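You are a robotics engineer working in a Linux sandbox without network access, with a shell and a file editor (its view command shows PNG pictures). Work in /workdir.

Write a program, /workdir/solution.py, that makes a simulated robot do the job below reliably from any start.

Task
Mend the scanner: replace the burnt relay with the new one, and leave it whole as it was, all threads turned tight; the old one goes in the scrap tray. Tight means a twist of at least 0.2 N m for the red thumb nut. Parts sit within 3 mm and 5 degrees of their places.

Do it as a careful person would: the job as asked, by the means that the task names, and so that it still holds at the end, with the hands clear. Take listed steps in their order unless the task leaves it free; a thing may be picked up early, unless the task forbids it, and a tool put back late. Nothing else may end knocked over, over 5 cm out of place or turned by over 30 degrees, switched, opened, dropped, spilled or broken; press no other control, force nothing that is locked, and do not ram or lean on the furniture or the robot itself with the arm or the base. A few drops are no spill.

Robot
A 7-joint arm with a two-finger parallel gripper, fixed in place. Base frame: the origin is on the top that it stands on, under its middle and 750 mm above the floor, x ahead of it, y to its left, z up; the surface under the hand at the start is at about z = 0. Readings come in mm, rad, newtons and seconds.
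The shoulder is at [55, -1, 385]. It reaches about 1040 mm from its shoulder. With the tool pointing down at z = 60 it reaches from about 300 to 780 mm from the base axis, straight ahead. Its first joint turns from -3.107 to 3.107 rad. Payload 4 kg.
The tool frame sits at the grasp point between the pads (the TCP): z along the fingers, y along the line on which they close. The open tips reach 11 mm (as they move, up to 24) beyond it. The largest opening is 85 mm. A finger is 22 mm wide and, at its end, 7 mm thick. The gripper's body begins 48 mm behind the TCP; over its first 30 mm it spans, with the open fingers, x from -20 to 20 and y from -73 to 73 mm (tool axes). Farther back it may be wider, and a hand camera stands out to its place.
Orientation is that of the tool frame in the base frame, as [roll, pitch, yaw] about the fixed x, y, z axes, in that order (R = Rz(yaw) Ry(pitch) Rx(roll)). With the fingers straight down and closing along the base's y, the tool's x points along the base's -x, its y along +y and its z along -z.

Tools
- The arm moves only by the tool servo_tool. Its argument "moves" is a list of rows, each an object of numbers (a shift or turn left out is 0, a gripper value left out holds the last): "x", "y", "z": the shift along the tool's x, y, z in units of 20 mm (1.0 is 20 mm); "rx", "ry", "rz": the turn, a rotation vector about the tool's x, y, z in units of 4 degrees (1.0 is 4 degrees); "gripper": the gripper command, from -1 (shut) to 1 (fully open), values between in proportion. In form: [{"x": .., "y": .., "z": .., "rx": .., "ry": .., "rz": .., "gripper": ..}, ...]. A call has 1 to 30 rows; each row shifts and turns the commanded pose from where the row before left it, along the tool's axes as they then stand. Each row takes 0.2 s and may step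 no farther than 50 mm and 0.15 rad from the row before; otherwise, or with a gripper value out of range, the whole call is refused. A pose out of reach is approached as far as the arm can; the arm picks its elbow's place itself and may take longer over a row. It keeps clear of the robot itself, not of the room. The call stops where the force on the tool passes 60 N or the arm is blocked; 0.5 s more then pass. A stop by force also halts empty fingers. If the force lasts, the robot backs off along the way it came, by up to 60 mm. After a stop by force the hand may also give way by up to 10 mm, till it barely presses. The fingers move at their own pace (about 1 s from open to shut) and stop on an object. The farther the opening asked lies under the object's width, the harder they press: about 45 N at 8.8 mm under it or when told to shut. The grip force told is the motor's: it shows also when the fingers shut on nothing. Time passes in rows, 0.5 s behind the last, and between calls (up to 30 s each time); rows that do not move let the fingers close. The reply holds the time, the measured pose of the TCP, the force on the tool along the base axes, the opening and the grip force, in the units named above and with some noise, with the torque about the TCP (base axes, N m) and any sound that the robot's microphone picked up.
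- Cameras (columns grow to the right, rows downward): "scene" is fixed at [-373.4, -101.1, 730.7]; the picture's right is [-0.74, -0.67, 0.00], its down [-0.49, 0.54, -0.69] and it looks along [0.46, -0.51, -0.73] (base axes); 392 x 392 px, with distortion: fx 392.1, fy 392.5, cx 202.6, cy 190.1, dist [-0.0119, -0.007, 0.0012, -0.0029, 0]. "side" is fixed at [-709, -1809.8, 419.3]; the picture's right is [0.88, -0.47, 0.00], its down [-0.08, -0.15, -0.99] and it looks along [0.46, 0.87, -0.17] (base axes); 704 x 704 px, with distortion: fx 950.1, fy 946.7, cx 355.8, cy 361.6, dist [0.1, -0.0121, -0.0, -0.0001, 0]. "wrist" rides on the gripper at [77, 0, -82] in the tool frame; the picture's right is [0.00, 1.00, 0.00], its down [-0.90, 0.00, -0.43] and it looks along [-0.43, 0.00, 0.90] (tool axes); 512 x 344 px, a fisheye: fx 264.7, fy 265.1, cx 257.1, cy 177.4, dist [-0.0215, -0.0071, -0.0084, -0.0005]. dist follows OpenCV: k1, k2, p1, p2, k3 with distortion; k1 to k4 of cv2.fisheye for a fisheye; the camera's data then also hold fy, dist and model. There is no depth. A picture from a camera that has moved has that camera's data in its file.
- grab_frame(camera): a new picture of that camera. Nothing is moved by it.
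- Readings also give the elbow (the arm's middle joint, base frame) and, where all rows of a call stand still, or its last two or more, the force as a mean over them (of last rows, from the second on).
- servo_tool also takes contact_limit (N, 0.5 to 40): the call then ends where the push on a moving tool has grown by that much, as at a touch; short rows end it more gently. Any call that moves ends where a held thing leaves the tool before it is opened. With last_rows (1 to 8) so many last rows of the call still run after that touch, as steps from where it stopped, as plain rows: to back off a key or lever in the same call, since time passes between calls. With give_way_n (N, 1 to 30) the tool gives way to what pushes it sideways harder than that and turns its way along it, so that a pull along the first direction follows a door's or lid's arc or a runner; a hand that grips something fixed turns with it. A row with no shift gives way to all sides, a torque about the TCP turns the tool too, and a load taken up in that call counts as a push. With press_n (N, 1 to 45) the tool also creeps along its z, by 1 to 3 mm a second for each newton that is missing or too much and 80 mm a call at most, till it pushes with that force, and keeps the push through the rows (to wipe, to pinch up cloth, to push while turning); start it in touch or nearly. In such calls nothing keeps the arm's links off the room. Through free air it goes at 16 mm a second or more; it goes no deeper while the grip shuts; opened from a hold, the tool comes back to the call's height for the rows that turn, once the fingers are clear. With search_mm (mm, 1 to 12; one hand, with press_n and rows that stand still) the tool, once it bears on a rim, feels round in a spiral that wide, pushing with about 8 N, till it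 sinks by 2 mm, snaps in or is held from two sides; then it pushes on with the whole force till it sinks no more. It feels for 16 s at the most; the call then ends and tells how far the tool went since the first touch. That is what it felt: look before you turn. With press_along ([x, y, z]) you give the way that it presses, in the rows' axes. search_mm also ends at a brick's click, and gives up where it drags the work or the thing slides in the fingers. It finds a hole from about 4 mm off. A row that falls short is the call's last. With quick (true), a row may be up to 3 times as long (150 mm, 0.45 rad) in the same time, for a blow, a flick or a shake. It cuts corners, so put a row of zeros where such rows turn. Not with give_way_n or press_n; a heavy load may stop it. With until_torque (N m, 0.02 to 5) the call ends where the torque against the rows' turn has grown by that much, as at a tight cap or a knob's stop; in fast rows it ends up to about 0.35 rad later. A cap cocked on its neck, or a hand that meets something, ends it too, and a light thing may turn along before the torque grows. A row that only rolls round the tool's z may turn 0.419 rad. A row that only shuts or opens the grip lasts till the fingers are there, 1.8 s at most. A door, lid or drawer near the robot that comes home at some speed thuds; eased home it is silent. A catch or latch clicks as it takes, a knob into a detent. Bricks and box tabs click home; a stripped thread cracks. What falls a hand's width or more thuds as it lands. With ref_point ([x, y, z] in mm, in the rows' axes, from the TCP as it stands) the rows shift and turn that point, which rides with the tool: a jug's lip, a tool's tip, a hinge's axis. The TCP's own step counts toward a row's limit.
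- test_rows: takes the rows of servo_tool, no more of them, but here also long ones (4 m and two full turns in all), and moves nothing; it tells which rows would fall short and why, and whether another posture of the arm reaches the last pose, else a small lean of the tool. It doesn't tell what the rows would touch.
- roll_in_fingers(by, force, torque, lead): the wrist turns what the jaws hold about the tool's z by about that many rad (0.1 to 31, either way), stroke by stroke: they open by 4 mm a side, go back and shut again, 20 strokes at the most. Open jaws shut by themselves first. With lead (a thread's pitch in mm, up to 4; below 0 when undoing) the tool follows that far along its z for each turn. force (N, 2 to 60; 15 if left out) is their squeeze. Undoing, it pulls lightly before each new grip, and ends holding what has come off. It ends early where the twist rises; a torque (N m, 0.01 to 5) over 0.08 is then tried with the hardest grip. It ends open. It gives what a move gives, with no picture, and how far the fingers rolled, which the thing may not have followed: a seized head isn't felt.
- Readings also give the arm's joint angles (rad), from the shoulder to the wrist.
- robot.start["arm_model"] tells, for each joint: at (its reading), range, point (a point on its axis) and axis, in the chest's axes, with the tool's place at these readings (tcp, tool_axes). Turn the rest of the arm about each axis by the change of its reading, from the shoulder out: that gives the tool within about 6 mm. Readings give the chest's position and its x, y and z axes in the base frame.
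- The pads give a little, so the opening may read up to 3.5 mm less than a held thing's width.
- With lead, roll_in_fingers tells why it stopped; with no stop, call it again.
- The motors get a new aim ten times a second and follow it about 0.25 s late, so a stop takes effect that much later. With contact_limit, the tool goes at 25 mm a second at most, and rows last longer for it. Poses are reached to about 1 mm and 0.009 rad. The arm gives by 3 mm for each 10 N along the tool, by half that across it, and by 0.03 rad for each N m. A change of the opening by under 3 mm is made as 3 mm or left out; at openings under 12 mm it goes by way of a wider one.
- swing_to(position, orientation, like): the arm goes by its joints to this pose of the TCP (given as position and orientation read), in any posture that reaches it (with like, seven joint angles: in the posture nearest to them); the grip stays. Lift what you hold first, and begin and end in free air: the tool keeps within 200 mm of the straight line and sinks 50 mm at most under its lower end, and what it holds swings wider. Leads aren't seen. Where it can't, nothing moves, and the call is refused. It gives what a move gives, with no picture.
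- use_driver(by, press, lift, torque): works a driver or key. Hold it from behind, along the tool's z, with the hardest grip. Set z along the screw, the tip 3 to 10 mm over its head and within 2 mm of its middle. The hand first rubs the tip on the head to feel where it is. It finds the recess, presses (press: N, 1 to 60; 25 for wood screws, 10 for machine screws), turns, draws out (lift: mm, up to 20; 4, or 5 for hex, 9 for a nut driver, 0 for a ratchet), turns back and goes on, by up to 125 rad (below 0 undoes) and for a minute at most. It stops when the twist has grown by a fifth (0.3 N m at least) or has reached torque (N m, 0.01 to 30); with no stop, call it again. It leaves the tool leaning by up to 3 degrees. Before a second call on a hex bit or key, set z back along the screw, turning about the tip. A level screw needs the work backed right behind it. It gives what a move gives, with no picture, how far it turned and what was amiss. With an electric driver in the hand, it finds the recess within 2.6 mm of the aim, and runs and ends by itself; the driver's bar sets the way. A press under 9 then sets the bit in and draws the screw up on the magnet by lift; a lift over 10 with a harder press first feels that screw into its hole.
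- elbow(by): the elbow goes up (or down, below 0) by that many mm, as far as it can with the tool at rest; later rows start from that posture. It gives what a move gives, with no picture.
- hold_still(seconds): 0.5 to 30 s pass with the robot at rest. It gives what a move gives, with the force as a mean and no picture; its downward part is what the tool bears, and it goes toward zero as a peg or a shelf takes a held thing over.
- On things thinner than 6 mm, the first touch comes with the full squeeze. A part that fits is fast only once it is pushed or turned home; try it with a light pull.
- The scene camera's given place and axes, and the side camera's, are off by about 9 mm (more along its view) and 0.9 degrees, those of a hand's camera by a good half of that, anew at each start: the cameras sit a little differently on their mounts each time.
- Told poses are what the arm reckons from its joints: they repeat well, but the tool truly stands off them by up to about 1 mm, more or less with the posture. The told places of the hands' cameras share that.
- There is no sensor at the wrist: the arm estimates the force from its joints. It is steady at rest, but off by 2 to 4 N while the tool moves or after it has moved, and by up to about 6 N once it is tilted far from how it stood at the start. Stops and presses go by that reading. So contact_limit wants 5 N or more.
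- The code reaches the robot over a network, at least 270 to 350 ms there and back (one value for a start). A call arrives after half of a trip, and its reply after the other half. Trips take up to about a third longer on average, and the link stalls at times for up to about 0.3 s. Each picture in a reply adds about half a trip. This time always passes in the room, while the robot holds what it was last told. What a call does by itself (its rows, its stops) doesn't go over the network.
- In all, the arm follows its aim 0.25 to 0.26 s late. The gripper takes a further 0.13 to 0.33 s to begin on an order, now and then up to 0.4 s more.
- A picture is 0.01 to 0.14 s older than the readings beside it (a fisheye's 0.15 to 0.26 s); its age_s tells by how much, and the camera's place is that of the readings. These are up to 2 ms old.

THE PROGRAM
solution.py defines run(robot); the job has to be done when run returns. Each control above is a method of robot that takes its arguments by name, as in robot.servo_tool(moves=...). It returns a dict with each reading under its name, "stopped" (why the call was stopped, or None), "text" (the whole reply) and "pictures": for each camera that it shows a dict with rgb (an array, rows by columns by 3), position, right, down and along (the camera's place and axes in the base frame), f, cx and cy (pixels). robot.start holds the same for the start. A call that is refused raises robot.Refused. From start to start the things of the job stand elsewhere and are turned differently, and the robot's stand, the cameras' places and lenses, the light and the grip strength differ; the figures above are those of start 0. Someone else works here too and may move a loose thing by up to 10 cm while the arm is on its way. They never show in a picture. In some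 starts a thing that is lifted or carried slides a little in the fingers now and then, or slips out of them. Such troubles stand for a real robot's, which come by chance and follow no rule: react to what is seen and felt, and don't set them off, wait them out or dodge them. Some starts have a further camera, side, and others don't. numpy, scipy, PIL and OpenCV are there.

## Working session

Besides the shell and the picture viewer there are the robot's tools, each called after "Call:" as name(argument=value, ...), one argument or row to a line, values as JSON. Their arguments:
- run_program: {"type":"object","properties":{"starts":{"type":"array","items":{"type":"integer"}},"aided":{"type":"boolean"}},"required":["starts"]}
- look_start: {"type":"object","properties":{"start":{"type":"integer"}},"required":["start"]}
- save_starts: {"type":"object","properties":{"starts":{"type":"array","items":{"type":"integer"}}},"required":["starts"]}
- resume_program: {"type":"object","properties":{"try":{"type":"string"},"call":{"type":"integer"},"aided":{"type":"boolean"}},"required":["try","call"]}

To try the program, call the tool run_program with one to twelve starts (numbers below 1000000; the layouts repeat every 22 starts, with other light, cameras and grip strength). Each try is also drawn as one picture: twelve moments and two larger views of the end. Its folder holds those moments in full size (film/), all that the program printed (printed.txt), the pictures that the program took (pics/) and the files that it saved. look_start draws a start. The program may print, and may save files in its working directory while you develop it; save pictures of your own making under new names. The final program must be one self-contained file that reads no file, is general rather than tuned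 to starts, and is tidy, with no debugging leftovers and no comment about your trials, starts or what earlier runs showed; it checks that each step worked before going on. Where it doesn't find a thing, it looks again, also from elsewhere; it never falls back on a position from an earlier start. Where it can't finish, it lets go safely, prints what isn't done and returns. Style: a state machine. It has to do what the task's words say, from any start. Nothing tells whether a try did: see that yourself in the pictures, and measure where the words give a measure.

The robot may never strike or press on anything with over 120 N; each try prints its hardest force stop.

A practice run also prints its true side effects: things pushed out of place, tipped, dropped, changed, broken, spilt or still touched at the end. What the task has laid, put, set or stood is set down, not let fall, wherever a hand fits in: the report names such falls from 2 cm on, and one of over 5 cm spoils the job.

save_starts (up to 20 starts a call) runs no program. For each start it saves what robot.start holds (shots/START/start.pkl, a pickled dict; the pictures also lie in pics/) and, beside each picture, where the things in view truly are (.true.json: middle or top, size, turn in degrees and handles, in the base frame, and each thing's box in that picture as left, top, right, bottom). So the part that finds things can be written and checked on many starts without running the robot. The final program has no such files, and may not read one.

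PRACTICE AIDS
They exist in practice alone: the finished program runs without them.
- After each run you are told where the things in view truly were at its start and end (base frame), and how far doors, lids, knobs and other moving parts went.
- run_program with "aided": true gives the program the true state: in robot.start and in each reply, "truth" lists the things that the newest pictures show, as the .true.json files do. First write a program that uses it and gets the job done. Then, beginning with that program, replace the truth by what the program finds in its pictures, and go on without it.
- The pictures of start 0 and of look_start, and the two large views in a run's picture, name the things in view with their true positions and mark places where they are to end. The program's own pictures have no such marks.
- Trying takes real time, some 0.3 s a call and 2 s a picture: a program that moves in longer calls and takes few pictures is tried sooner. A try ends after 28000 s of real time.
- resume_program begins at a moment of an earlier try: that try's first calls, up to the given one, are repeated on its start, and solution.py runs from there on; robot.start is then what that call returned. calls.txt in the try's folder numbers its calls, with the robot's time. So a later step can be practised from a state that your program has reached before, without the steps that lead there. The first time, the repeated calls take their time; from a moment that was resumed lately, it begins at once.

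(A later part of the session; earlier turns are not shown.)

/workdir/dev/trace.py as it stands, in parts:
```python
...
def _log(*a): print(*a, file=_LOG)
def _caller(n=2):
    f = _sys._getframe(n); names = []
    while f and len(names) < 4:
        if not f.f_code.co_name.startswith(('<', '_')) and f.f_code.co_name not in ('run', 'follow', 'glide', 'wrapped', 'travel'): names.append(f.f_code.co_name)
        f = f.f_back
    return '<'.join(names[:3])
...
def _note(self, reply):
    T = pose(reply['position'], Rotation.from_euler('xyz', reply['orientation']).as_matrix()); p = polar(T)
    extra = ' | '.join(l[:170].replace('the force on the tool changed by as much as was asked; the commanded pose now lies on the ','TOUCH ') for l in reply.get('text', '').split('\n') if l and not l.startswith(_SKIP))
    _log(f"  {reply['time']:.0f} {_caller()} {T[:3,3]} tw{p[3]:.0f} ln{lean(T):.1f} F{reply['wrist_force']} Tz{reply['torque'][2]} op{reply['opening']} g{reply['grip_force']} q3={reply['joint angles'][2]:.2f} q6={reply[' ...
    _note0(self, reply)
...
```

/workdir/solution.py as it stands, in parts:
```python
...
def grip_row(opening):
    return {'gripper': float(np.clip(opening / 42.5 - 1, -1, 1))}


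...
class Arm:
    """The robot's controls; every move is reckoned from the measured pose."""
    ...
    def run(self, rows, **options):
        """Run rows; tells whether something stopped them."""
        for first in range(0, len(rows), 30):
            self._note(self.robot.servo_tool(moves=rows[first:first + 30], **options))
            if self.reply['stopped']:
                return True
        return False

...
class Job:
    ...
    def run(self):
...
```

Call:
run_program(
  starts=[103,104,106,109,123,122,121,119,112,113],
)

```text
start 103: the program ran to its end; ended at 1383 s after 539 calls; force stops 0; side effects: none; picture: runs/031_start103/film.png
truly, at the start (base frame, mm): relay scanner middle [260.0, 297.0, 54.0], turned 132.0 degrees; orange hold-down bar middle [260.0, 297.0, 63.0], turned 132.0 degrees; driver board middle [260.0, 297.0, 81.0], turned 132.0 degrees; shield plate middle [260.0, 297.0, 101.0], turned 132.0 degrees; blue relay middle [296.0, 257.0, 39.0], turned 132.0 degrees; blue relay middle [272.0, 284.0, 39.0], turned 132.0 degrees; new relay middle [321.0, 632.0, 8.0], turned 56.0 degrees; blue relay middle [224.0, 337.0, 39.0], turned 132.0 degrees; red thumb nut middle [319.0, 232.0, 103.0], turned 132.0 degrees; red thumb nut middle [201.0, 363.0, 103.0], turned 132.0 degrees; burnt relay middle [248.0, 311.0, 39.0], turned 132.0 degrees; scrap tray top [203.0, 510.0, 4.0], turned -163.0 degrees; scrap tray middle [203.0, 510.0, 15.0], turned -163.0 degrees; scanner leaflet middle [13.0, 482.0, 133.0], turned 91.0 degrees; relay holder middle [191.0, 714.0, 8.0], turned 77.0 degrees
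truly, at the end (base frame, mm): relay scanner middle [260.0, 297.0, 54.0], turned 132.0 degrees; orange hold-down bar middle [260.0, 298.0, 63.0], turned 133.0 degrees; driver board middle [259.0, 298.0, 81.0], turned 133.0 degrees; shield plate middle [259.0, 298.0, 101.0], turned 132.0 degrees; blue relay middle [296.0, 258.0, 39.0], turned 132.0 degrees; blue relay middle [272.0, 284.0, 39.0], turned 132.0 degrees; new relay middle [248.0, 311.0, 39.0], turned 133.0 degrees; blue relay middle [223.0, 337.0, 39.0], turned 132.0 degrees; red thumb nut middle [319.0, 232.0, 103.0], turned 57.0 degrees; red thumb nut middle [200.0, 362.0, 103.0], turned -8.0 degrees; burnt relay middle [204.0, 511.0, 20.0], turned 75.0 degrees; scrap tray top [203.0, 510.0, 4.0], turned -163.0 degrees; scrap tray middle [203.0, 510.0, 15.0], turned -163.0 degrees; scanner leaflet middle [13.0, 482.0, 133.0], turned 91.0 degrees
Done: the new relay is in, the scanner is closed and the burnt relay is in the scrap tray.

start 104: the program ran to its end; ended at 1226 s after 482 calls; force stops 0; side effects: none; picture: runs/031_start104/film.png
truly, at the start (base frame, mm): relay scanner middle [153.0, 362.0, 54.0], turned 93.0 degrees; orange hold-down bar middle [153.0, 362.0, 63.0], turned 93.0 degrees; driver board middle [153.0, 362.0, 81.0], turned 93.0 degrees; shield plate middle [153.0, 362.0, 101.0], turned 93.0 degrees; blue relay middle [155.0, 308.0, 39.0], turned 93.0 degrees; blue relay middle [154.0, 344.0, 39.0], turned 93.0 degrees; new relay middle [164.0, 701.0, 10.0], turned -70.0 degrees; blue relay middle [150.0, 416.0, 39.0], turned 93.0 degrees; red thumb nut middle [157.0, 274.0, 103.0], turned 93.0 degrees; red thumb nut middle [148.0,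 450.0, 103.0], turned 93.0 degrees; burnt relay middle [152.0, 380.0, 39.0], turned 93.0 degrees; scrap tray top [81.0, 575.0, 4.0], turned -104.0 degrees; scanner leaflet middle [-134.0, 485.0, 133.0], turned 90.0 degrees; scrap tray middle [81.0, 575.0, 15.0], turned -104.0 degrees
truly, at the end (base frame, mm): relay scanner middle [153.0, 362.0, 54.0], turned 93.0 degrees; orange hold-down bar middle [153.0, 362.0, 63.0], turned 94.0 degrees; driver board middle [152.0, 362.0, 81.0], turned 93.0 degrees; shield plate middle [153.0, 362.0, 101.0], turned 93.0 degrees; blue relay middle [156.0, 308.0, 39.0], turned 93.0 degrees; blue relay middle [154.0, 344.0, 39.0], turned 93.0 degrees; new relay middle [152.0, 380.0, 39.0], turned 93.0 degrees; blue relay middle [150.0, 416.0, 39.0], turned 93.0 degrees; red thumb nut middle [158.0, 274.0, 103.0], turned 111.0 degrees; red thumb nut middle [148.0, 450.0, 103.0], turned 33.0 degrees; burnt relay middle [81.0, 576.0, 20.0], turned 88.0 degrees; scrap tray top [81.0, 575.0, 4.0], turned -104.0 degrees; scrap tray middle [81.0, 575.0, 15.0], turned -104.0 degrees; scanner leaflet middle [-134.0, 485.0, 133.0], turned 90.0 degrees
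Done: the new relay is in, the scanner is closed and the burnt relay is in the scrap tray.

start 106: the program ran to its end; ended at 1393 s after 531 calls; force stops 0; side effects: none; picture: runs/031_start106/film.png
truly, at the start (base frame, mm): relay scanner middle [322.0, 273.0, 54.0], turned 35.0 degrees; orange hold-down bar middle [322.0, 273.0, 63.0], turned 35.0 degrees; driver board middle [322.0, 273.0, 81.0], turned 35.0 degrees; shield plate middle [322.0, 273.0, 101.0], turned 35.0 degrees; blue relay middle [278.0, 242.0, 39.0], turned 35.0 degrees; blue relay middle [307.0, 263.0, 39.0], turned 35.0 degrees; new relay middle [487.0, 429.0, 8.0], turned -131.0 degrees; blue relay middle [366.0, 305.0, 39.0], turned 35.0 degrees; red thumb nut middle [250.0, 223.0, 103.0], turned 35.0 degrees; red thumb nut middle [394.0, 324.0, 103.0], turned 35.0 degrees; burnt relay middle [337.0, 284.0, 39.0], turned 35.0 degrees; scrap tray top [442.0, 563.0, 4.0], turned 39.0 degrees; relay holder middle [600.0, 420.0, 8.0], turned 34.0 degrees; scrap tray middle [442.0, 563.0, 15.0], turned 39.0 degrees; scanner leaflet middle [138.0, 430.0, 133.0], turned 43.0 degrees
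truly, at the end (base frame, mm): relay scanner middle [322.0, 273.0, 54.0], turned 35.0 degrees; orange hold-down bar middle [322.0, 273.0, 63.0], turned 35.0 degrees; driver board middle [322.0, 273.0, 81.0], turned 36.0 degrees; shield plate middle [322.0, 274.0, 101.0], turned 35.0 degrees; blue relay middle [278.0, 242.0, 39.0], turned 35.0 degrees; blue relay middle [308.0, 263.0, 39.0], turned 35.0 degrees; new relay middle [337.0, 284.0, 39.0], turned -144.0 degrees; blue relay middle [366.0, 304.0, 39.0], turned 35.0 degrees; red thumb nut middle [250.0, 223.0, 103.0], turned 19.0 degrees; red thumb nut middle [394.0, 324.0, 103.0], turned 57.0 degrees; burnt relay middle [442.0, 563.0, 20.0], turned 56.0 degrees; scrap tray top [442.0, 563.0, 4.0], turned 39.0 degrees; scanner leaflet middle [138.0, 430.0, 133.0], turned 43.0 degrees; scrap tray middle [442.0, 563.0, 15.0], turned 39.0 degrees; relay holder middle [600.0, 420.0, 8.0], turned 34.0 degrees
set_right: the new relay is no longer where it was
Done: the new relay is in, the scanner is closed and the burnt relay is in the scrap tray.

start 109: the program ran to its end; ended at 1290 s after 498 calls; force stops 0; side effects: none; picture: runs/031_start109/film.png
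truly, at the start (base frame, mm): relay scanner middle [451.0, 57.0, 54.0], turned 21.0 degrees; orange hold-down bar middle [451.0, 57.0, 63.0], turned 21.0 degrees; driver board middle [451.0, 57.0, 81.0], turned 21.0 degrees; shield plate middle [451.0, 57.0, 101.0], turned 21.0 degrees; blue relay middle [400.0, 38.0, 39.0], turned 21.0 degrees; blue relay middle [434.0, 51.0, 39.0], turned 21.0 degrees; new relay middle [699.0, -5.0, 14.0], turned -47.0 degrees; blue relay middle [501.0, 76.0, 39.0], turned 21.0 degrees; red thumb nut middle [368.0, 25.0, 103.0], turned 21.0 degrees; red thumb nut middle [533.0, 89.0, 103.0], turned 21.0 degrees; burnt relay middle [467.0, 63.0, 39.0], turned 21.0 degrees; scrap tray top [702.0, 156.0, 4.0], turned 69.0 degrees; scanner leaflet middle [309.0, 336.0, 133.0], turned 2.0 degrees; scrap tray middle [702.0, 156.0, 15.0], turned 69.0 degrees; relay holder middle [669.0, 12.0, 8.0], turned 25.0 degrees
truly, at the end (base frame, mm): relay scanner middle [451.0, 57.0, 54.0], turned 21.0 degrees; orange hold-down bar middle [450.0, 56.0, 63.0], turned 21.0 degrees; driver board middle [450.0, 56.0, 81.0], turned 21.0 degrees; shield plate middle [450.0, 56.0, 101.0], turned 21.0 degrees; blue relay middle [400.0, 38.0, 39.0], turned 21.0 degrees; blue relay middle [434.0, 50.0, 39.0], turned 21.0 degrees; new relay middle [467.0, 64.0, 39.0], turned -160.0 degrees; blue relay middle [501.0, 76.0, 39.0], turned 21.0 degrees; red thumb nut middle [369.0, 25.0, 103.0], turned -8.0 degrees; red thumb nut middle [533.0, 88.0, 103.0], turned 40.0 degrees; burnt relay middle [703.0, 156.0, 20.0], turned 13.0 degrees; scrap tray top [702.0, 156.0, 4.0], turned 69.0 degrees; relay holder middle [668.0, 12.0, 8.0], turned 25.0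 degrees; scanner leaflet middle [309.0, 336.0, 133.0], turned 2.0 degrees; scrap tray middle [702.0, 156.0, 15.0], turned 69.0 degrees
Done: the new relay is in, the scanner is closed and the burnt relay is in the scrap tray.

start 123: the program ran to its end; ended at 1241 s after 497 calls; force stops 0; side effects: none; picture: runs/031_start123/film.png
truly, at the start (base frame, mm): relay scanner middle [450.0, -137.0, 54.0], turned -29.0 degrees; orange hold-down bar middle [450.0, -137.0, 63.0], turned -29.0 degrees; driver board middle [450.0, -137.0, 81.0], turned -29.0 degrees; shield plate middle [450.0, -137.0, 101.0], turned -29.0 degrees; blue relay middle [403.0, -110.0, 39.0], turned -29.0 degrees; blue relay middle [435.0, -128.0, 39.0], turned -29.0 degrees; new relay middle [624.0, -107.0, 8.0], turned 80.0 degrees; blue relay middle [497.0, -163.0, 39.0], turned -29.0 degrees; red thumb nut middle [373.0, -94.0, 103.0], turned -29.0 degrees; red thumb nut middle [527.0, -180.0, 103.0], turned -29.0 degrees; burnt relay middle [466.0, -145.0, 39.0], turned -29.0 degrees; scrap tray top [737.0, -85.0, 4.0], turned 15.0 degrees; scanner leaflet middle [480.0, 112.0, 133.0], turned 1.0 degrees
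truly, at the end (base frame, mm): relay scanner middle [450.0, -137.0, 54.0], turned -29.0 degrees; orange hold-down bar middle [450.0, -136.0, 63.0], turned -29.0 degrees; driver board middle [451.0, -137.0, 81.0], turned -29.0 degrees; shield plate middle [451.0, -137.0, 101.0], turned -29.0 degrees; blue relay middle [403.0, -110.0, 39.0], turned -29.0 degrees; blue relay middle [434.0, -128.0, 39.0], turned -29.0 degrees; new relay middle [466.0, -146.0, 39.0], turned -29.0 degrees; blue relay middle [497.0, -163.0, 39.0], turned -29.0 degrees; red thumb nut middle [373.0, -94.0, 103.0], turned -32.0 degrees; red thumb nut middle [527.0, -180.0, 103.0], turned -38.0 degrees; burnt relay middle [738.0, -84.0, 20.0], turned -7.0 degrees; scrap tray top [737.0, -85.0, 4.0], turned 15.0 degrees; scanner leaflet middle [480.0, 112.0, 133.0], turned 1.0 degrees; relay holder middle [672.0, -223.0, 8.0], turned 31.0 degrees; scrap tray middle [737.0, -85.0, 15.0], turned 15.0 degrees
Done: the new relay is in, the scanner is closed and the burnt relay is in the scrap tray.

start 122: the program ran to its end; ended at 1365 s after 520 calls; force stops 0; side effects: none; picture: runs/031_start122/film.png
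truly, at the start (base frame, mm): relay scanner middle [417.0, 147.0, 54.0], turned 72.0 degrees; orange hold-down bar middle [417.0, 147.0, 63.0], turned 72.0 degrees; driver board middle [417.0, 147.0, 81.0], turned 72.0 degrees; shield plate middle [417.0, 147.0, 101.0], turned 72.0 degrees; blue relay middle [400.0, 96.0, 39.0], turned 72.0 degrees; blue relay middle [412.0, 130.0, 39.0], turned 72.0 degrees; new relay middle [402.0, 364.0, 8.0], turned 65.0 degrees; blue relay middle [434.0, 199.0, 39.0], turned 72.0 degrees; red thumb nut middle [390.0, 64.0, 103.0], turned 72.0 degrees; red thumb nut middle [445.0, 231.0, 103.0], turned 72.0 degrees; burnt relay middle [423.0, 164.0, 39.0], turned 72.0 degrees; scrap tray top [546.0, 421.0, 4.0], turned 155.0 degrees; scrap tray middle [546.0, 421.0, 15.0], turned 155.0 degrees; scanner leaflet middle [265.0, 448.0, 133.0], turned 45.0 degrees; relay holder middle [671.0, 281.0, 8.0], turned 57.0 degrees
truly, at the end (base frame, mm): relay scanner middle [418.0, 147.0, 54.0], turned 71.0 degrees; orange hold-down bar middle [418.0, 147.0, 63.0], turned 71.0 degrees; driver board middle [419.0, 147.0, 81.0], turned 71.0 degrees; shield plate middle [419.0, 148.0, 101.0], turned 71.0 degrees; blue relay middle [401.0, 96.0, 39.0], turned 71.0 degrees; blue relay middle [412.0, 130.0, 39.0], turned 71.0 degrees; new relay middle [424.0, 164.0, 39.0], turned 71.0 degrees; blue relay middle [436.0, 198.0, 39.0], turned 71.0 degrees; red thumb nut middle [390.0, 64.0, 103.0], turned 57.0 degrees; red thumb nut middle [446.0, 231.0, 103.0], turned 119.0 degrees; burnt relay middle [546.0, 421.0, 20.0], turned 41.0 degrees; scrap tray top [546.0, 421.0, 4.0], turned 155.0 degrees; scanner leaflet middle [265.0,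 448.0, 133.0], turned 45.0 degrees; relay holder middle [671.0, 281.0, 8.0], turned 57.0 degrees; scrap tray middle [546.0, 421.0, 15.0], turned 155.0 degrees
Done: the new relay is in, the scanner is closed and the burnt relay is in the scrap tray.

start 121: the program ran to its end; ended at 1329 s after 510 calls; force stops 0; side effects: none; picture: runs/031_start121/film.png
truly, at the start (base frame, mm): relay scanner middle [489.0, 167.0, 54.0], turned 61.0 degrees; orange hold-down bar middle [489.0, 167.0, 63.0], turned 61.0 degrees; driver board middle [489.0, 167.0, 81.0], turned 61.0 degrees; shield plate middle [489.0, 167.0, 101.0], turned 61.0 degrees; blue relay middle [463.0, 120.0, 39.0], turned 61.0 degrees; blue relay middle [480.0, 151.0, 39.0], turned 61.0 degrees; new relay middle [565.0, 467.0, 8.0], turned -19.0 degrees; blue relay middle [515.0, 214.0, 39.0], turned 61.0 degrees; red thumb nut middle [446.0, 90.0, 103.0], turned 61.0 degrees; red thumb nut middle [531.0, 244.0, 103.0], turned 61.0 degrees; burnt relay middle [497.0, 183.0, 39.0], turned 61.0 degrees; scrap tray top [449.0, 365.0, 4.0], turned -145.0 degrees; scanner leaflet middle [253.0, 415.0, 133.0], turned 44.0 degrees; scrap tray middle [449.0, 365.0, 15.0], turned -145.0 degrees; relay holder middle [684.0, 319.0, 8.0], turned 56.0 degrees
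truly, at the end (base frame, mm): relay scanner middle [489.0, 167.0, 54.0], turned 61.0 degrees; orange hold-down bar middle [488.0, 168.0, 63.0], turned 61.0 degrees; driver board middle [489.0, 168.0, 81.0], turned 61.0 degrees; shield plate middle [490.0, 168.0, 101.0], turned 61.0 degrees; blue relay middle [463.0, 120.0, 39.0], turned 61.0 degrees; blue relay middle [480.0, 151.0, 39.0], turned 61.0 degrees; new relay middle [498.0, 183.0, 39.0], turned 61.0 degrees; blue relay middle [515.0, 214.0, 39.0], turned 61.0 degrees; red thumb nut middle [446.0, 90.0, 103.0], turned 49.0 degrees; red thumb nut middle [531.0, 244.0, 103.0], turned 5.0 degrees; burnt relay middle [449.0, 365.0, 20.0], turned 43.0 degrees; scrap tray top [449.0, 366.0, 4.0], turned -145.0 degrees; scrap tray middle [449.0, 366.0, 15.0], turned -145.0 degrees; relay holder middle [684.0, 319.0, 8.0], turned 56.0 degrees; scanner leaflet middle [253.0, 415.0, 133.0], turned 44.0 degrees
fetch: the second thumb nut is no longer where it was
Done: the new relay is in, the scanner is closed and the burnt relay is in the scrap tray.

start 119: the program ran to its end; ended at 1231 s after 487 calls; force stops 0; side effects: none; picture: runs/031_start119/film.png
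truly, at the start (base frame, mm): relay scanner middle [280.0, 368.0, 54.0], turned -10.0 degrees; orange hold-down bar middle [280.0, 368.0, 63.0], turned -10.0 degrees; driver board middle [280.0, 368.0, 81.0], turned -10.0 degrees; shield plate middle [280.0, 368.0, 101.0], turned -10.0 degrees; blue relay middle [227.0, 377.0, 39.0], turned -10.0 degrees; blue relay middle [262.0, 371.0, 39.0], turned -10.0 degrees; new relay middle [508.0, 443.0, 13.0], turned -56.0 degrees; blue relay middle [333.0, 359.0, 39.0], turned -10.0 degrees; red thumb nut middle [193.0, 383.0, 103.0], turned -10.0 degrees; red thumb nut middle [366.0, 353.0, 103.0], turned -10.0 degrees; burnt relay middle [297.0, 365.0, 39.0], turned -10.0 degrees; scrap tray top [414.0, 573.0, 4.0], turned 52.0 degrees
truly, at the end (base frame, mm): relay scanner middle [280.0, 368.0, 54.0], turned -10.0 degrees; orange hold-down bar middle [279.0, 368.0, 63.0], turned -10.0 degrees; driver board middle [281.0, 368.0, 81.0], turned -10.0 degrees; shield plate middle [280.0, 369.0, 101.0], turned -10.0 degrees; blue relay middle [227.0, 377.0, 39.0], turned -10.0 degrees; blue relay middle [262.0, 371.0, 39.0], turned -10.0 degrees; new relay middle [297.0, 365.0, 39.0], turned 170.0 degrees; blue relay middle [333.0, 359.0, 39.0], turned -10.0 degrees; red thumb nut middle [193.0, 383.0, 103.0], turned 31.0 degrees; red thumb nut middle [366.0, 353.0, 103.0], turned 8.0 degrees; burnt relay middle [414.0, 573.0, 20.0], turned 58.0 degrees; scrap tray top [414.0, 573.0, 4.0], turned 52.0 degrees; scanner leaflet middle [92.0, 541.0, 133.0], turned 43.0 degrees; relay holder middle [474.0, 464.0, 8.0], turned 34.0 degrees; scrap tray middle [414.0, 573.0, 15.0], turned 52.0 degrees
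fetch: the new relay is no longer where it was
Done: the new relay is in, the scanner is closed and the burnt relay is in the scrap tray.

start 112: the program ran to its end; ended at 1137 s after 460 calls; force stops 0; side effects: none; picture: runs/031_start112/film.png
truly, at the start (base frame, mm): relay scanner middle [395.0, 295.0, 54.0], turned 34.0 degrees; orange hold-down bar middle [395.0, 295.0, 63.0], turned 34.0 degrees; driver board middle [395.0, 295.0, 81.0], turned 34.0 degrees; shield plate middle [396.0, 295.0, 101.0], turned 34.0 degrees; blue relay middle [351.0, 265.0, 39.0], turned 34.0 degrees; blue relay middle [380.0, 285.0, 39.0], turned 34.0 degrees; new relay middle [602.0, 211.0, 8.0], turned 76.0 degrees; blue relay middle [440.0, 325.0, 39.0], turned 34.0 degrees; red thumb nut middle [322.0, 246.0, 103.0], turned 34.0 degrees; red thumb nut middle [469.0, 343.0, 103.0], turned 34.0 degrees; burnt relay middle [410.0, 305.0, 39.0], turned 34.0 degrees; scrap tray top [569.0, 505.0, 4.0], turned 60.0 degrees; relay holder middle [612.0, 351.0, 8.0], turned 56.0 degrees; scanner leaflet middle [248.0, 437.0, 133.0], turned 45.0 degrees; scrap tray middle [569.0, 505.0, 15.0], turned 60.0 degrees
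truly, at the end (base frame, mm): relay scanner middle [396.0, 295.0, 54.0], turned 34.0 degrees; orange hold-down bar middle [396.0, 295.0, 63.0], turned 34.0 degrees; driver board middle [396.0, 295.0, 81.0], turned 34.0 degrees; shield plate middle [396.0, 295.0, 101.0], turned 34.0 degrees; blue relay middle [351.0, 265.0, 39.0], turned 34.0 degrees; blue relay middle [381.0, 285.0, 39.0], turned 34.0 degrees; new relay middle [410.0, 305.0, 39.0], turned 33.0 degrees; blue relay middle [440.0, 325.0, 39.0], turned 34.0 degrees; red thumb nut middle [322.0, 246.0, 103.0], turned 10.0 degrees; red thumb nut middle [469.0, 343.0, 103.0], turned 21.0 degrees; burnt relay middle [560.0, 496.0, 20.0], turned 45.0 degrees; scrap tray top [569.0, 505.0, 4.0], turned 60.0 degrees; scanner leaflet middle [248.0, 437.0, 133.0], turned 45.0 degrees; relay holder middle [612.0, 351.0, 8.0], turned 56.0 degrees; scrap tray middle [569.0, 505.0, 15.0], turned 60.0 degrees
Done: the new relay is in, the scanner is closed and the burnt relay is in the scrap tray.

start 113: the program ran to its end; ended at 1513 s after 568 calls; force stops 0; side effects: none; picture: runs/031_start113/film.png
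truly, at the start (base frame, mm): relay scanner middle [339.0, -141.0, 54.0], turned 9.0 degrees; orange hold-down bar middle [340.0, -141.0, 63.0], turned 9.0 degrees; driver board middle [340.0, -141.0, 81.0], turned 9.0 degrees; shield plate middle [340.0, -141.0, 101.0], turned 9.0 degrees; blue relay middle [286.0, -150.0, 39.0], turned 9.0 degrees; blue relay middle [322.0, -144.0, 39.0], turned 9.0 degrees; new relay middle [627.0, -268.0, 13.0], turned -34.0 degrees; blue relay middle [393.0, -133.0, 39.0], turned 9.0 degrees; red thumb nut middle [253.0, -155.0, 103.0], turned 9.0 degrees; red thumb nut middle [426.0, -127.0, 103.0], turned 9.0 degrees; burnt relay middle [357.0, -138.0, 39.0], turned 9.0 degrees; scrap tray top [609.0, -68.0, 4.0], turned -111.0 degrees; relay holder middle [605.0, -236.0, 8.0], turned -34.0 degrees
truly, at the end (base frame, mm): relay scanner middle [340.0, -141.0, 54.0], turned 9.0 degrees; orange hold-down bar middle [340.0, -141.0, 63.0], turned 9.0 degrees; driver board middle [340.0, -141.0, 81.0], turned 9.0 degrees; shield plate middle [339.0, -142.0, 101.0], turned 9.0 degrees; blue relay middle [286.0, -150.0, 39.0], turned 9.0 degrees; blue relay middle [322.0, -144.0, 39.0], turned 9.0 degrees; new relay middle [357.0, -138.0, 39.0], turned 9.0 degrees; blue relay middle [393.0, -133.0, 39.0], turned 9.0 degrees; red thumb nut middle [253.0, -155.0, 103.0], turned -53.0 degrees; red thumb nut middle [426.0, -127.0, 103.0], turned 26.0 degrees; burnt relay middle [609.0, -68.0, 20.0], turned -7.0 degrees; scrap tray top [609.0, -68.0, 4.0], turned -111.0 degrees; scanner leaflet middle [440.0, 128.0, 133.0], turned 0.0 degrees; scrap tray middle [609.0, -68.0, 15.0], turned -111.0 degrees; relay holder middle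 [605.0, -236.0, 8.0], turned -34.0 degrees
lay_down: the new relay slipped out of the fingers
park: the first thumb nut slipped out of the fingers
Done: the new relay is in, the scanner is closed and the burnt relay is in the scrap tray.
```

```bash
cd /workdir && rm -rf src_031 && cp -r src src_031 && cp solution.py /tmp/solution_031.py && cat > dev/inject.py <<'EOF'


# ================= development only: drop the load at random to exercise the recovery
_run0, _init0 = Arm.run, Arm.__init__
def _init(self, robot):
    _init0(self, robot)
    _J['rng'] = np.random.default_rng(int(abs(np.sum(robot.start['pictures']['scene']['position']) * 1000)) + SALT); _J['drops'] = 0
def _run(self, rows, **options):
    moving = self.load is not None and rows and not options.get('press_n') and all('gripper' not in r for r in rows)
    if moving and _J['drops'] < MOST_DROPS:
        hits = np.flatnonzero(_J['rng'].random(len(rows)) < HAZARD)
        if len(hits):
            k = hits[0]; _J['drops'] += 1; part = self.load
            rows = [dict(r) for r in rows[:k + 3]]; rows[k].update(grip_row(self.pinch + 7))
            self.load = None; _run0(self, rows, **options); self.run([{}, {}]); self.run([grip_row(0)]); self.load = part
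            _log(f"## injected drop of {part.name} in {_caller()} at {self.tool[:3, 3]}")
            self._note(self.reply)
            return False
    return _run0(self, rows, **options)
Arm.run, Arm.__init__ = _run, _init
EOF
cat > dev/inj.sh <<'EOF'
#!/bin/sh
cd /workdir; (cat src/*.py dev/trace.py; echo "SALT, MOST_DROPS, HAZARD = $1, $2, $3"; cat dev/inject.py) > solution.py; python -m py_compile solution.py
EOF
chmod +x dev/inj.sh; dev/inj.sh 0 3 0.004
```

```text
(no output)
```

Call:
run_program(
  starts=[0,1,4,5,8,10,11,13,14,20],
  aided=true,
)

```text
start 0: the program ran to its end; ended at 1398 s after 539 calls; force stops 0; side effects: none; picture: runs/032_start0/film.png
truly, at the start (base frame, mm): relay scanner middle [9.0, -340.0, 54.0], turned -146.0 degrees; orange hold-down bar middle [9.0, -340.0, 63.0], turned -146.0 degrees; driver board middle [9.0, -340.0, 81.0], turned -146.0 degrees; shield plate middle [9.0, -340.0, 101.0], turned -146.0 degrees; blue relay middle [54.0, -310.0, 39.0], turned -146.0 degrees; blue relay middle [24.0, -330.0, 39.0], turned -146.0 degrees; new relay middle [47.0, -735.0, 8.0], turned 50.0 degrees; blue relay middle [-36.0, -370.0, 39.0], turned -146.0 degrees; red thumb nut middle [82.0, -292.0, 103.0], turned -146.0 degrees; red thumb nut middle [-64.0, -389.0, 103.0], turned -146.0 degrees; burnt relay middle [-6.0, -350.0, 39.0], turned -146.0 degrees; scrap tray top [55.0, -563.0, 4.0], turned 145.0 degrees; scanner leaflet middle [302.0, -521.0, 133.0], turned -90.0 degrees; scrap tray middle [55.0, -563.0, 15.0], turned 145.0 degrees
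truly, at the end (base frame, mm): relay scanner middle [9.0, -340.0, 54.0], turned -146.0 degrees; orange hold-down bar middle [10.0, -340.0, 63.0], turned -146.0 degrees; driver board middle [8.0, -340.0, 81.0], turned -146.0 degrees; shield plate middle [9.0, -340.0, 101.0], turned -146.0 degrees; blue relay middle [54.0, -310.0, 39.0], turned -146.0 degrees; blue relay middle [24.0, -330.0, 39.0], turned -146.0 degrees; new relay middle [-6.0, -351.0, 39.0], turned -146.0 degrees; blue relay middle [-36.0, -370.0, 39.0], turned -146.0 degrees; red thumb nut middle [82.0, -291.0, 103.0], turned -142.0 degrees; red thumb nut middle [-64.0, -389.0, 103.0], turned -118.0 degrees; burnt relay middle [55.0, -564.0, 20.0], turned -90.0 degrees; scrap tray top [55.0, -563.0, 4.0], turned 145.0 degrees; scrap tray middle [55.0, -563.0, 15.0], turned 145.0 degrees; scanner leaflet middle [302.0, -521.0, 133.0], turned -90.0 degrees; relay holder middle [-79.0, -667.0, 8.0], turned -82.0 degrees
Done: the new relay is in, the scanner is closed and the burnt relay is in the scrap tray.

start 1: the program ran to its end; ended at 1484 s after 528 calls; force stops 0; side effects: none; picture: runs/032_start1/film.png
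truly, at the start (base frame, mm): relay scanner middle [70.0, 316.0, 54.0], turned 29.0 degrees; orange hold-down bar middle [70.0, 316.0, 63.0], turned 29.0 degrees; driver board middle [70.0, 316.0, 81.0], turned 29.0 degrees; shield plate middle [70.0, 316.0, 101.0], turned 29.0 degrees; blue relay middle [22.0, 290.0, 39.0], turned 29.0 degrees; blue relay middle [54.0, 307.0, 39.0], turned 29.0 degrees; new relay middle [228.0, 758.0, 8.0], turned -151.0 degrees; blue relay middle [117.0, 342.0, 39.0], turned 29.0 degrees; red thumb nut middle [-8.0, 274.0, 103.0], turned 29.0 degrees; red thumb nut middle [147.0, 358.0, 103.0], turned 29.0 degrees; burnt relay middle [85.0, 325.0, 39.0], turned 29.0 degrees; scrap tray top [2.0, 546.0, 4.0], turned -75.0 degrees; scanner leaflet middle [-181.0, 563.0, 133.0], turned 90.0 degrees; scrap tray middle [2.0, 546.0, 15.0], turned -75.0 degrees; relay holder middle [150.0, 564.0, 8.0], turned 72.0 degrees
truly, at the end (base frame, mm): relay scanner middle [70.0, 316.0, 54.0], turned 29.0 degrees; orange hold-down bar middle [70.0, 317.0, 63.0], turned 29.0 degrees; driver board middle [70.0, 317.0, 81.0], turned 28.0 degrees; shield plate middle [70.0, 317.0, 101.0], turned 29.0 degrees; blue relay middle [22.0, 290.0, 39.0], turned 29.0 degrees; blue relay middle [54.0, 308.0, 39.0], turned 29.0 degrees; new relay middle [86.0, 325.0, 39.0], turned 29.0 degrees; blue relay middle [117.0, 342.0, 39.0], turned 29.0 degrees; red thumb nut middle [-7.0, 274.0, 103.0], turned -84.0 degrees; red thumb nut middle [147.0, 358.0, 103.0], turned -16.0 degrees; burnt relay middle [2.0, 546.0, 20.0], turned 96.0 degrees; scrap tray top [2.0, 546.0, 4.0], turned -75.0 degrees; scrap tray middle [2.0, 546.0, 15.0], turned -75.0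 degrees; relay holder middle [150.0, 564.0, 8.0], turned 72.0 degrees; scanner leaflet middle [-181.0, 563.0, 133.0], turned 90.0 degrees
lay_down: the new relay slipped out of the fingers
unwind: it found no way there; nothing moved
Done: the new relay is in, the scanner is closed and the burnt relay is in the scrap tray.

start 4: the program ran to its end; ended at 1313 s after 500 calls; force stops 0; side effects: none; picture: runs/032_start4/film.png
truly, at the start (base frame, mm): relay scanner middle [368.0, 172.0, 54.0], turned 101.0 degrees; orange hold-down bar middle [368.0, 172.0, 63.0], turned 101.0 degrees; driver board middle [368.0, 172.0, 81.0], turned 101.0 degrees; shield plate middle [368.0, 172.0, 101.0], turned 101.0 degrees; blue relay middle [378.0, 119.0, 39.0], turned 101.0 degrees; blue relay middle [371.0, 154.0, 39.0], turned 101.0 degrees; new relay middle [381.0, 375.0, 8.0], turned -50.0 degrees; blue relay middle [357.0, 225.0, 39.0], turned 101.0 degrees; red thumb nut middle [385.0, 86.0, 103.0], turned 101.0 degrees; red thumb nut middle [350.0, 258.0, 103.0], turned 101.0 degrees; burnt relay middle [364.0, 190.0, 39.0], turned 101.0 degrees; scrap tray top [501.0, 480.0, 4.0], turned -124.0 degrees; scanner leaflet middle [222.0, 469.0, 133.0], turned 47.0 degrees; scrap tray middle [501.0, 480.0, 15.0], turned -124.0 degrees; relay holder middle [480.0, 333.0, 8.0], turned 21.0 degrees
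truly, at the end (base frame, mm): relay scanner middle [368.0, 172.0, 54.0], turned 101.0 degrees; orange hold-down bar middle [367.0, 172.0, 63.0], turned 101.0 degrees; driver board middle [368.0, 172.0, 81.0], turned 102.0 degrees; shield plate middle [367.0, 173.0, 101.0], turned 101.0 degrees; blue relay middle [378.0, 119.0, 39.0], turned 101.0 degrees; blue relay middle [371.0, 154.0, 39.0], turned 101.0 degrees; new relay middle [364.0, 190.0, 39.0], turned 101.0 degrees; blue relay middle [357.0, 225.0, 39.0], turned 101.0 degrees; red thumb nut middle [385.0, 86.0, 103.0], turned 109.0 degrees; red thumb nut middle [350.0, 258.0, 103.0], turned 87.0 degrees; burnt relay middle [501.0, 481.0, 20.0], turned 47.0 degrees; scrap tray top [501.0, 480.0, 4.0], turned -124.0 degrees; relay holder middle [480.0, 333.0, 8.0], turned 21.0 degrees; scanner leaflet middle [222.0, 469.0, 133.0], turned 47.0 degrees; scrap tray middle [501.0, 480.0, 15.0], turned -124.0 degrees
set_right: the new relay is no longer where it was
Done: the new relay is in, the scanner is closed and the burnt relay is in the scrap tray.

start 5: the program ran to its end; ended at 1559 s after 594 calls; force stops 0; side effects: none; picture: runs/032_start5/film.png
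truly, at the start (base frame, mm): relay scanner middle [362.0, -96.0, 54.0], turned -5.0 degrees; orange hold-down bar middle [362.0, -96.0, 63.0], turned -5.0 degrees; driver board middle [362.0, -96.0, 81.0], turned -5.0 degrees; shield plate middle [362.0, -96.0, 101.0], turned -5.0 degrees; blue relay middle [309.0, -91.0, 39.0], turned -5.0 degrees; blue relay middle [344.0, -94.0, 39.0], turned -5.0 degrees; new relay middle [557.0, -61.0, 8.0], turned -109.0 degrees; blue relay middle [416.0, -100.0, 39.0], turned -5.0 degrees; red thumb nut middle [275.0, -89.0, 103.0], turned -5.0 degrees; red thumb nut middle [450.0, -103.0, 103.0], turned -5.0 degrees; burnt relay middle [380.0, -97.0, 39.0], turned -5.0 degrees; scrap tray top [667.0, -26.0, 4.0], turned -2.0 degrees; relay holder middle [658.0, -223.0, 8.0], turned -14.0 degrees
truly, at the end (base frame, mm): relay scanner middle [362.0, -96.0, 54.0], turned -5.0 degrees; orange hold-down bar middle [362.0, -96.0, 63.0], turned -4.0 degrees; driver board middle [361.0, -97.0, 81.0], turned -5.0 degrees; shield plate middle [362.0, -97.0, 101.0], turned -5.0 degrees; blue relay middle [308.0, -92.0, 39.0], turned -5.0 degrees; blue relay middle [344.0, -95.0, 39.0], turned -5.0 degrees; new relay middle [380.0, -98.0, 39.0], turned -5.0 degrees; blue relay middle [416.0, -101.0, 39.0], turned -5.0 degrees; red thumb nut middle [274.0, -89.0, 103.0], turned 9.0 degrees; red thumb nut middle [449.0, -104.0, 103.0], turned -149.0 degrees; burnt relay middle [667.0, -26.0, 20.0], turned -2.0 degrees; scrap tray top [667.0, -26.0, 4.0], turned -2.0 degrees; scanner leaflet middle [481.0, 175.0, 133.0], turned 1.0 degrees; scrap tray middle [667.0, -26.0, 15.0], turned -2.0 degrees; relay holder middle [658.0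, -223.0, 8.0], turned -14.0 degrees
set_right: the new relay is no longer where it was
park: the first thumb nut slipped out of the fingers
Done: the new relay is in, the scanner is closed and the burnt relay is in the scrap tray.

start 8: the program ran to its end; ended at 2127 s after 791 calls; force stops 0; side effects: none; picture: runs/032_start8/film.png
truly, at the start (base frame, mm): relay scanner middle [401.0, -143.0, 54.0], turned -22.0 degrees; orange hold-down bar middle [401.0, -143.0, 63.0], turned -22.0 degrees; driver board middle [401.0, -143.0, 81.0], turned -22.0 degrees; shield plate middle [401.0, -143.0, 101.0], turned -22.0 degrees; blue relay middle [351.0, -123.0, 39.0], turned -22.0 degrees; blue relay middle [384.0, -137.0, 39.0], turned -22.0 degrees; new relay middle [484.0, -3.0, 8.0], turned -2.0 degrees; blue relay middle [451.0, -164.0, 39.0], turned -22.0 degrees; red thumb nut middle [319.0, -110.0, 103.0], turned -22.0 degrees; red thumb nut middle [482.0, -177.0, 103.0], turned -22.0 degrees; burnt relay middle [417.0, -150.0, 39.0], turned -22.0 degrees; scrap tray top [633.0, -29.0, 4.0], turned -2.0 degrees; scanner leaflet middle [370.0, 163.0, 133.0], turned -1.0 degrees
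truly, at the end (base frame, mm): relay scanner middle [401.0, -144.0, 54.0], turned -22.0 degrees; orange hold-down bar middle [401.0, -143.0, 63.0], turned -22.0 degrees; driver board middle [401.0, -144.0, 81.0], turned -22.0 degrees; shield plate middle [402.0, -144.0, 101.0], turned -22.0 degrees; blue relay middle [351.0, -123.0, 39.0], turned -22.0 degrees; blue relay middle [384.0, -137.0, 39.0], turned -22.0 degrees; new relay middle [418.0, -150.0, 39.0], turned 157.0 degrees; blue relay middle [451.0, -164.0, 39.0], turned -22.0 degrees; red thumb nut middle [319.0, -110.0, 103.0], turned -97.0 degrees; red thumb nut middle [482.0, -177.0, 103.0], turned -37.0 degrees; burnt relay middle [613.0, -18.0, 12.0], turned -71.0 degrees; scrap tray top [633.0, -29.0, 4.0], turned -2.0 degrees; scanner leaflet middle [370.0, 163.0, 133.0], turned -1.0 degrees; scrap tray middle [633.0, -29.0, 15.0], turned -2.0 degrees; relay holder middle [711.0, -155.0, 8.0], turned 6.0 degrees
scrap: the burnt relay slipped out of the fingers
mount: the new relay slipped out of the fingers
lay_down: the new relay is not borne at the height of the bench
Done: the new relay is in, the scanner is closed and the burnt relay is in the scrap tray.

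start 10: the program ran to its end; ended at 1384 s after 535 calls; force stops 0; side effects: none; picture: runs/032_start10/film.png
truly, at the start (base frame, mm): relay scanner middle [340.0, 82.0, 54.0], turned 69.0 degrees; orange hold-down bar middle [340.0, 82.0, 63.0], turned 69.0 degrees; driver board middle [340.0, 82.0, 81.0], turned 69.0 degrees; shield plate middle [340.0, 82.0, 101.0], turned 69.0 degrees; blue relay middle [321.0, 32.0, 39.0], turned 69.0 degrees; blue relay middle [334.0, 65.0, 39.0], turned 69.0 degrees; new relay middle [516.0, 278.0, 8.0], turned -58.0 degrees; blue relay middle [359.0, 133.0, 39.0], turned 69.0 degrees; red thumb nut middle [309.0, 0.0, 103.0], turned 69.0 degrees; red thumb nut middle [371.0, 165.0, 103.0], turned 69.0 degrees; burnt relay middle [346.0, 99.0, 39.0], turned 69.0 degrees; scrap tray top [556.0, 438.0, 4.0], turned 27.0 degrees; scanner leaflet middle [237.0, 395.0, 133.0], turned 50.0 degrees; scrap tray middle [556.0, 438.0, 15.0], turned 27.0 degrees
truly, at the end (base frame, mm): relay scanner middle [340.0, 82.0, 54.0], turned 69.0 degrees; orange hold-down bar middle [339.0, 82.0, 63.0], turned 69.0 degrees; driver board middle [340.0, 82.0, 81.0], turned 69.0 degrees; shield plate middle [340.0, 81.0, 101.0], turned 69.0 degrees; blue relay middle [321.0, 32.0, 39.0], turned 69.0 degrees; blue relay middle [334.0, 65.0, 39.0], turned 69.0 degrees; new relay middle [347.0, 99.0, 39.0], turned 69.0 degrees; blue relay middle [359.0, 133.0, 39.0], turned 69.0 degrees; red thumb nut middle [309.0, 0.0, 103.0], turned 164.0 degrees; red thumb nut middle [371.0, 164.0, 103.0], turned 71.0 degrees; burnt relay middle [556.0, 439.0, 20.0], turned 42.0 degrees; scrap tray top [556.0, 438.0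, 4.0], turned 27.0 degrees; scanner leaflet middle [237.0, 395.0, 133.0], turned 50.0 degrees; relay holder middle [629.0, 260.0, 8.0], turned 9.0 degrees
mount: the hold-down bar slipped out of the fingers
Done: the new relay is in, the scanner is closed and the burnt relay is in the scrap tray.

start 11: the program ran to its end; ended at 1746 s after 607 calls; force stops 0; side effects: none; picture: runs/032_start11/film.png
truly, at the start (base frame, mm): relay scanner middle [489.0, 167.0, 54.0], turned 61.0 degrees; orange hold-down bar middle [489.0, 167.0, 63.0], turned 61.0 degrees; driver board middle [489.0, 167.0, 81.0], turned 61.0 degrees; shield plate middle [489.0, 167.0, 101.0], turned 61.0 degrees; blue relay middle [463.0, 120.0, 39.0], turned 61.0 degrees; blue relay middle [480.0, 151.0, 39.0], turned 61.0 degrees; new relay middle [565.0, 467.0, 8.0], turned -19.0 degrees; blue relay middle [515.0, 214.0, 39.0], turned 61.0 degrees; red thumb nut middle [446.0, 90.0, 103.0], turned 61.0 degrees; red thumb nut middle [531.0, 244.0, 103.0], turned 61.0 degrees; burnt relay middle [497.0, 183.0, 39.0], turned 61.0 degrees; scrap tray top [449.0, 365.0, 4.0], turned -145.0 degrees
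truly, at the end (base frame, mm): relay scanner middle [489.0, 167.0, 54.0], turned 61.0 degrees; orange hold-down bar middle [489.0, 167.0, 63.0], turned 61.0 degrees; driver board middle [488.0, 167.0, 81.0], turned 61.0 degrees; shield plate middle [489.0, 168.0, 101.0], turned 61.0 degrees; blue relay middle [463.0, 120.0, 39.0], turned 61.0 degrees; blue relay middle [480.0, 151.0, 39.0], turned 61.0 degrees; new relay middle [498.0, 183.0, 39.0], turned 61.0 degrees; blue relay middle [515.0, 214.0, 39.0], turned 61.0 degrees; red thumb nut middle [446.0, 90.0, 103.0], turned -134.0 degrees; red thumb nut middle [531.0, 244.0, 103.0], turned -76.0 degrees; burnt relay middle [448.0, 366.0, 20.0], turned 43.0 degrees; scrap tray top [449.0, 366.0, 4.0], turned -145.0 degrees; scrap tray middle [449.0, 366.0, 15.0], turned -145.0 degrees; relay holder middle [684.0, 319.0, 8.0], turned 56.0 degrees; scanner leaflet middle [253.0, 415.0, 133.0], turned 44.0 degrees
park: the first thumb nut slipped out of the fingers
unscrew: the second thumb nut slipped out of the fingers
park: the second thumb nut slipped out of the fingers
Done: the new relay is in, the scanner is closed and the burnt relay is in the scrap tray.

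start 13: the program ran to its end; ended at 1679 s after 609 calls; force stops 0; side effects: none; picture: runs/032_start13/film.png
truly, at the start (base frame, mm): relay scanner middle [450.0, -137.0, 54.0], turned -29.0 degrees; orange hold-down bar middle [450.0, -137.0, 63.0], turned -29.0 degrees; driver board middle [450.0, -137.0, 81.0], turned -29.0 degrees; shield plate middle [450.0, -137.0, 101.0], turned -29.0 degrees; blue relay middle [403.0, -110.0, 39.0], turned -29.0 degrees; blue relay middle [435.0, -128.0, 39.0], turned -29.0 degrees; new relay middle [624.0, -107.0, 8.0], turned 80.0 degrees; blue relay middle [497.0, -163.0, 39.0], turned -29.0 degrees; red thumb nut middle [373.0, -94.0, 103.0], turned -29.0 degrees; red thumb nut middle [527.0, -180.0, 103.0], turned -29.0 degrees; burnt relay middle [466.0, -145.0, 39.0], turned -29.0 degrees; scrap tray top [737.0, -85.0, 4.0], turned 15.0 degrees; relay holder middle [672.0, -223.0, 8.0], turned 31.0 degrees; scanner leaflet middle [480.0, 112.0, 133.0], turned 1.0 degrees
truly, at the end (base frame, mm): relay scanner middle [450.0, -137.0, 54.0], turned -29.0 degrees; orange hold-down bar middle [450.0, -137.0, 63.0], turned -29.0 degrees; driver board middle [451.0, -137.0, 81.0], turned -29.0 degrees; shield plate middle [451.0, -137.0, 101.0], turned -29.0 degrees; blue relay middle [403.0, -110.0, 39.0], turned -29.0 degrees; blue relay middle [435.0, -128.0, 39.0], turned -29.0 degrees; new relay middle [466.0, -145.0, 39.0], turned 150.0 degrees; blue relay middle [497.0, -163.0, 39.0], turned -29.0 degrees; red thumb nut middle [373.0, -94.0, 103.0], turned -79.0 degrees; red thumb nut middle [527.0, -180.0, 103.0], turned -35.0 degrees; burnt relay middle [738.0, -86.0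, 20.0], turned -7.0 degrees; scrap tray top [737.0, -85.0, 4.0], turned 15.0 degrees; scanner leaflet middle [480.0, 112.0, 133.0], turned 1.0 degrees; relay holder middle [672.0, -223.0, 8.0], turned 31.0 degrees; scrap tray middle [737.0, -85.0, 15.0], turned 15.0 degrees
mount: the driver board slipped out of the fingers
mount: the driver board slipped out of the fingers
Done: the new relay is in, the scanner is closed and the burnt relay is in the scrap tray.

start 14: the program ran to its end; ended at 1196 s after 342 calls; force stops 0; side effects: none; picture: runs/032_start14/film.png
truly, at the start (base frame, mm): relay scanner middle [330.0, 304.0, 54.0], turned 46.0 degrees; orange hold-down bar middle [330.0, 304.0, 63.0], turned 46.0 degrees; driver board middle [330.0, 304.0, 81.0], turned 46.0 degrees; shield plate middle [330.0, 304.0, 101.0], turned 46.0 degrees; blue relay middle [293.0, 264.0, 39.0], turned 46.0 degrees; blue relay middle [318.0, 290.0, 39.0], turned 46.0 degrees; new relay middle [511.0, 381.0, 8.0], turned 0.0 degrees; blue relay middle [367.0, 343.0, 39.0], turned 46.0 degrees; red thumb nut middle [269.0, 240.0, 103.0], turned 46.0 degrees; red thumb nut middle [391.0, 367.0, 103.0], turned 46.0 degrees; burnt relay middle [342.0, 317.0, 39.0], turned 46.0 degrees; scrap tray top [452.0, 517.0, 4.0], turned -46.0 degrees
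truly, at the end (base frame, mm): relay scanner middle [330.0, 303.0, 54.0], turned 47.0 degrees; orange hold-down bar middle [330.0, 303.0, 63.0], turned 47.0 degrees; driver board middle [557.0, 428.0, 10.0], turned 30.0 degrees; shield plate middle [437.0, 245.0, 10.0], turned 46.0 degrees; blue relay middle [293.0, 264.0, 39.0], turned 47.0 degrees; blue relay middle [318.0, 290.0, 39.0], turned 47.0 degrees; new relay middle [557.0, 261.0, 16.0], turned 90.0 degrees; blue relay middle [367.0, 343.0, 39.0], turned 47.0 degrees; red thumb nut middle [468.0, 180.0, 8.0], turned 17.0 degrees; red thumb nut middle [164.0, 284.0, 8.0], turned -2.0 degrees; burnt relay middle [342.0, 316.0, 39.0], turned 47.0 degrees; scrap tray top [452.0, 517.0, 4.0], turned -46.0 degrees; relay holder middle [598.0, 342.0, 8.0], turned 52.0 degrees; scrap tray middle [452.0, 517.0, 15.0], turned -46.0 degrees; black patch lead middle [727.0, 594.0, 3.0]; red patch lead middle [788.0, 533.0, 3.0]
park: the driver board slipped out of the fingers
set_right: no way to set the driver board upright
set_right: no way to set the driver board upright
set_right: no way to set the driver board upright
set_right: no way to set the driver board upright
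set_right: no way to set the driver board upright
set_right: no way to set the driver board upright
Not finished: the new relay is not in the scanner; the shield plate is not in the scanner; the driver board is not in the scanner; the first thumb nut is not in the scanner; the second thumb nut is not in the scanner; the burnt relay is not in the scrap tray.

start 20: the program ran to its end; ended at 1212 s after 491 calls; force stops 0; side effects: none; picture: runs/032_start20/film.png
truly, at the start (base frame, mm): relay scanner middle [432.0, -18.0, 54.0], turned 30.0 degrees; orange hold-down bar middle [432.0, -18.0, 63.0], turned 30.0 degrees; driver board middle [432.0, -18.0, 81.0], turned 30.0 degrees; shield plate middle [432.0, -18.0, 101.0], turned 30.0 degrees; blue relay middle [385.0, -44.0, 39.0], turned 30.0 degrees; blue relay middle [416.0, -26.0, 39.0], turned 30.0 degrees; new relay middle [797.0, 22.0, 8.0], turned -153.0 degrees; blue relay middle [479.0, 9.0, 39.0], turned 30.0 degrees; red thumb nut middle [355.0, -61.0, 103.0], turned 30.0 degrees; red thumb nut middle [508.0, 26.0, 103.0], turned 30.0 degrees; burnt relay middle [447.0, -9.0, 39.0], turned 30.0 degrees; scrap tray top [704.0, 14.0, 4.0], turned 179.0 degrees; scanner leaflet middle [428.0, 225.0, 133.0], turned 1.0 degrees
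truly, at the end (base frame, mm): relay scanner middle [431.0, -18.0, 54.0], turned 30.0 degrees; orange hold-down bar middle [431.0, -18.0, 63.0], turned 30.0 degrees; driver board middle [432.0, -17.0, 81.0], turned 30.0 degrees; shield plate middle [431.0, -18.0, 101.0], turned 29.0 degrees; blue relay middle [385.0, -44.0, 39.0], turned 30.0 degrees; blue relay middle [416.0, -26.0, 39.0], turned 30.0 degrees; new relay middle [447.0, -9.0, 39.0], turned 29.0 degrees; blue relay middle [478.0, 9.0, 39.0], turned 30.0 degrees; red thumb nut middle [355.0, -61.0, 103.0], turned 27.0 degrees; red thumb nut middle [508.0, 26.0, 103.0], turned 86.0 degrees; burnt relay middle [705.0, 14.0, 20.0], turned 2.0 degrees; scrap tray top [704.0, 14.0, 4.0], turned 179.0 degrees; scanner leaflet middle [428.0, 225.0, 133.0], turned 1.0 degrees; relay holder middle [671.0, -100.0, 8.0], turned -3.0 degrees; scrap tray middle [704.0, 14.0, 15.0], turned 179.0 degrees
Done: the new relay is in, the scanner is closed and the burnt relay is in the scrap tray.
```

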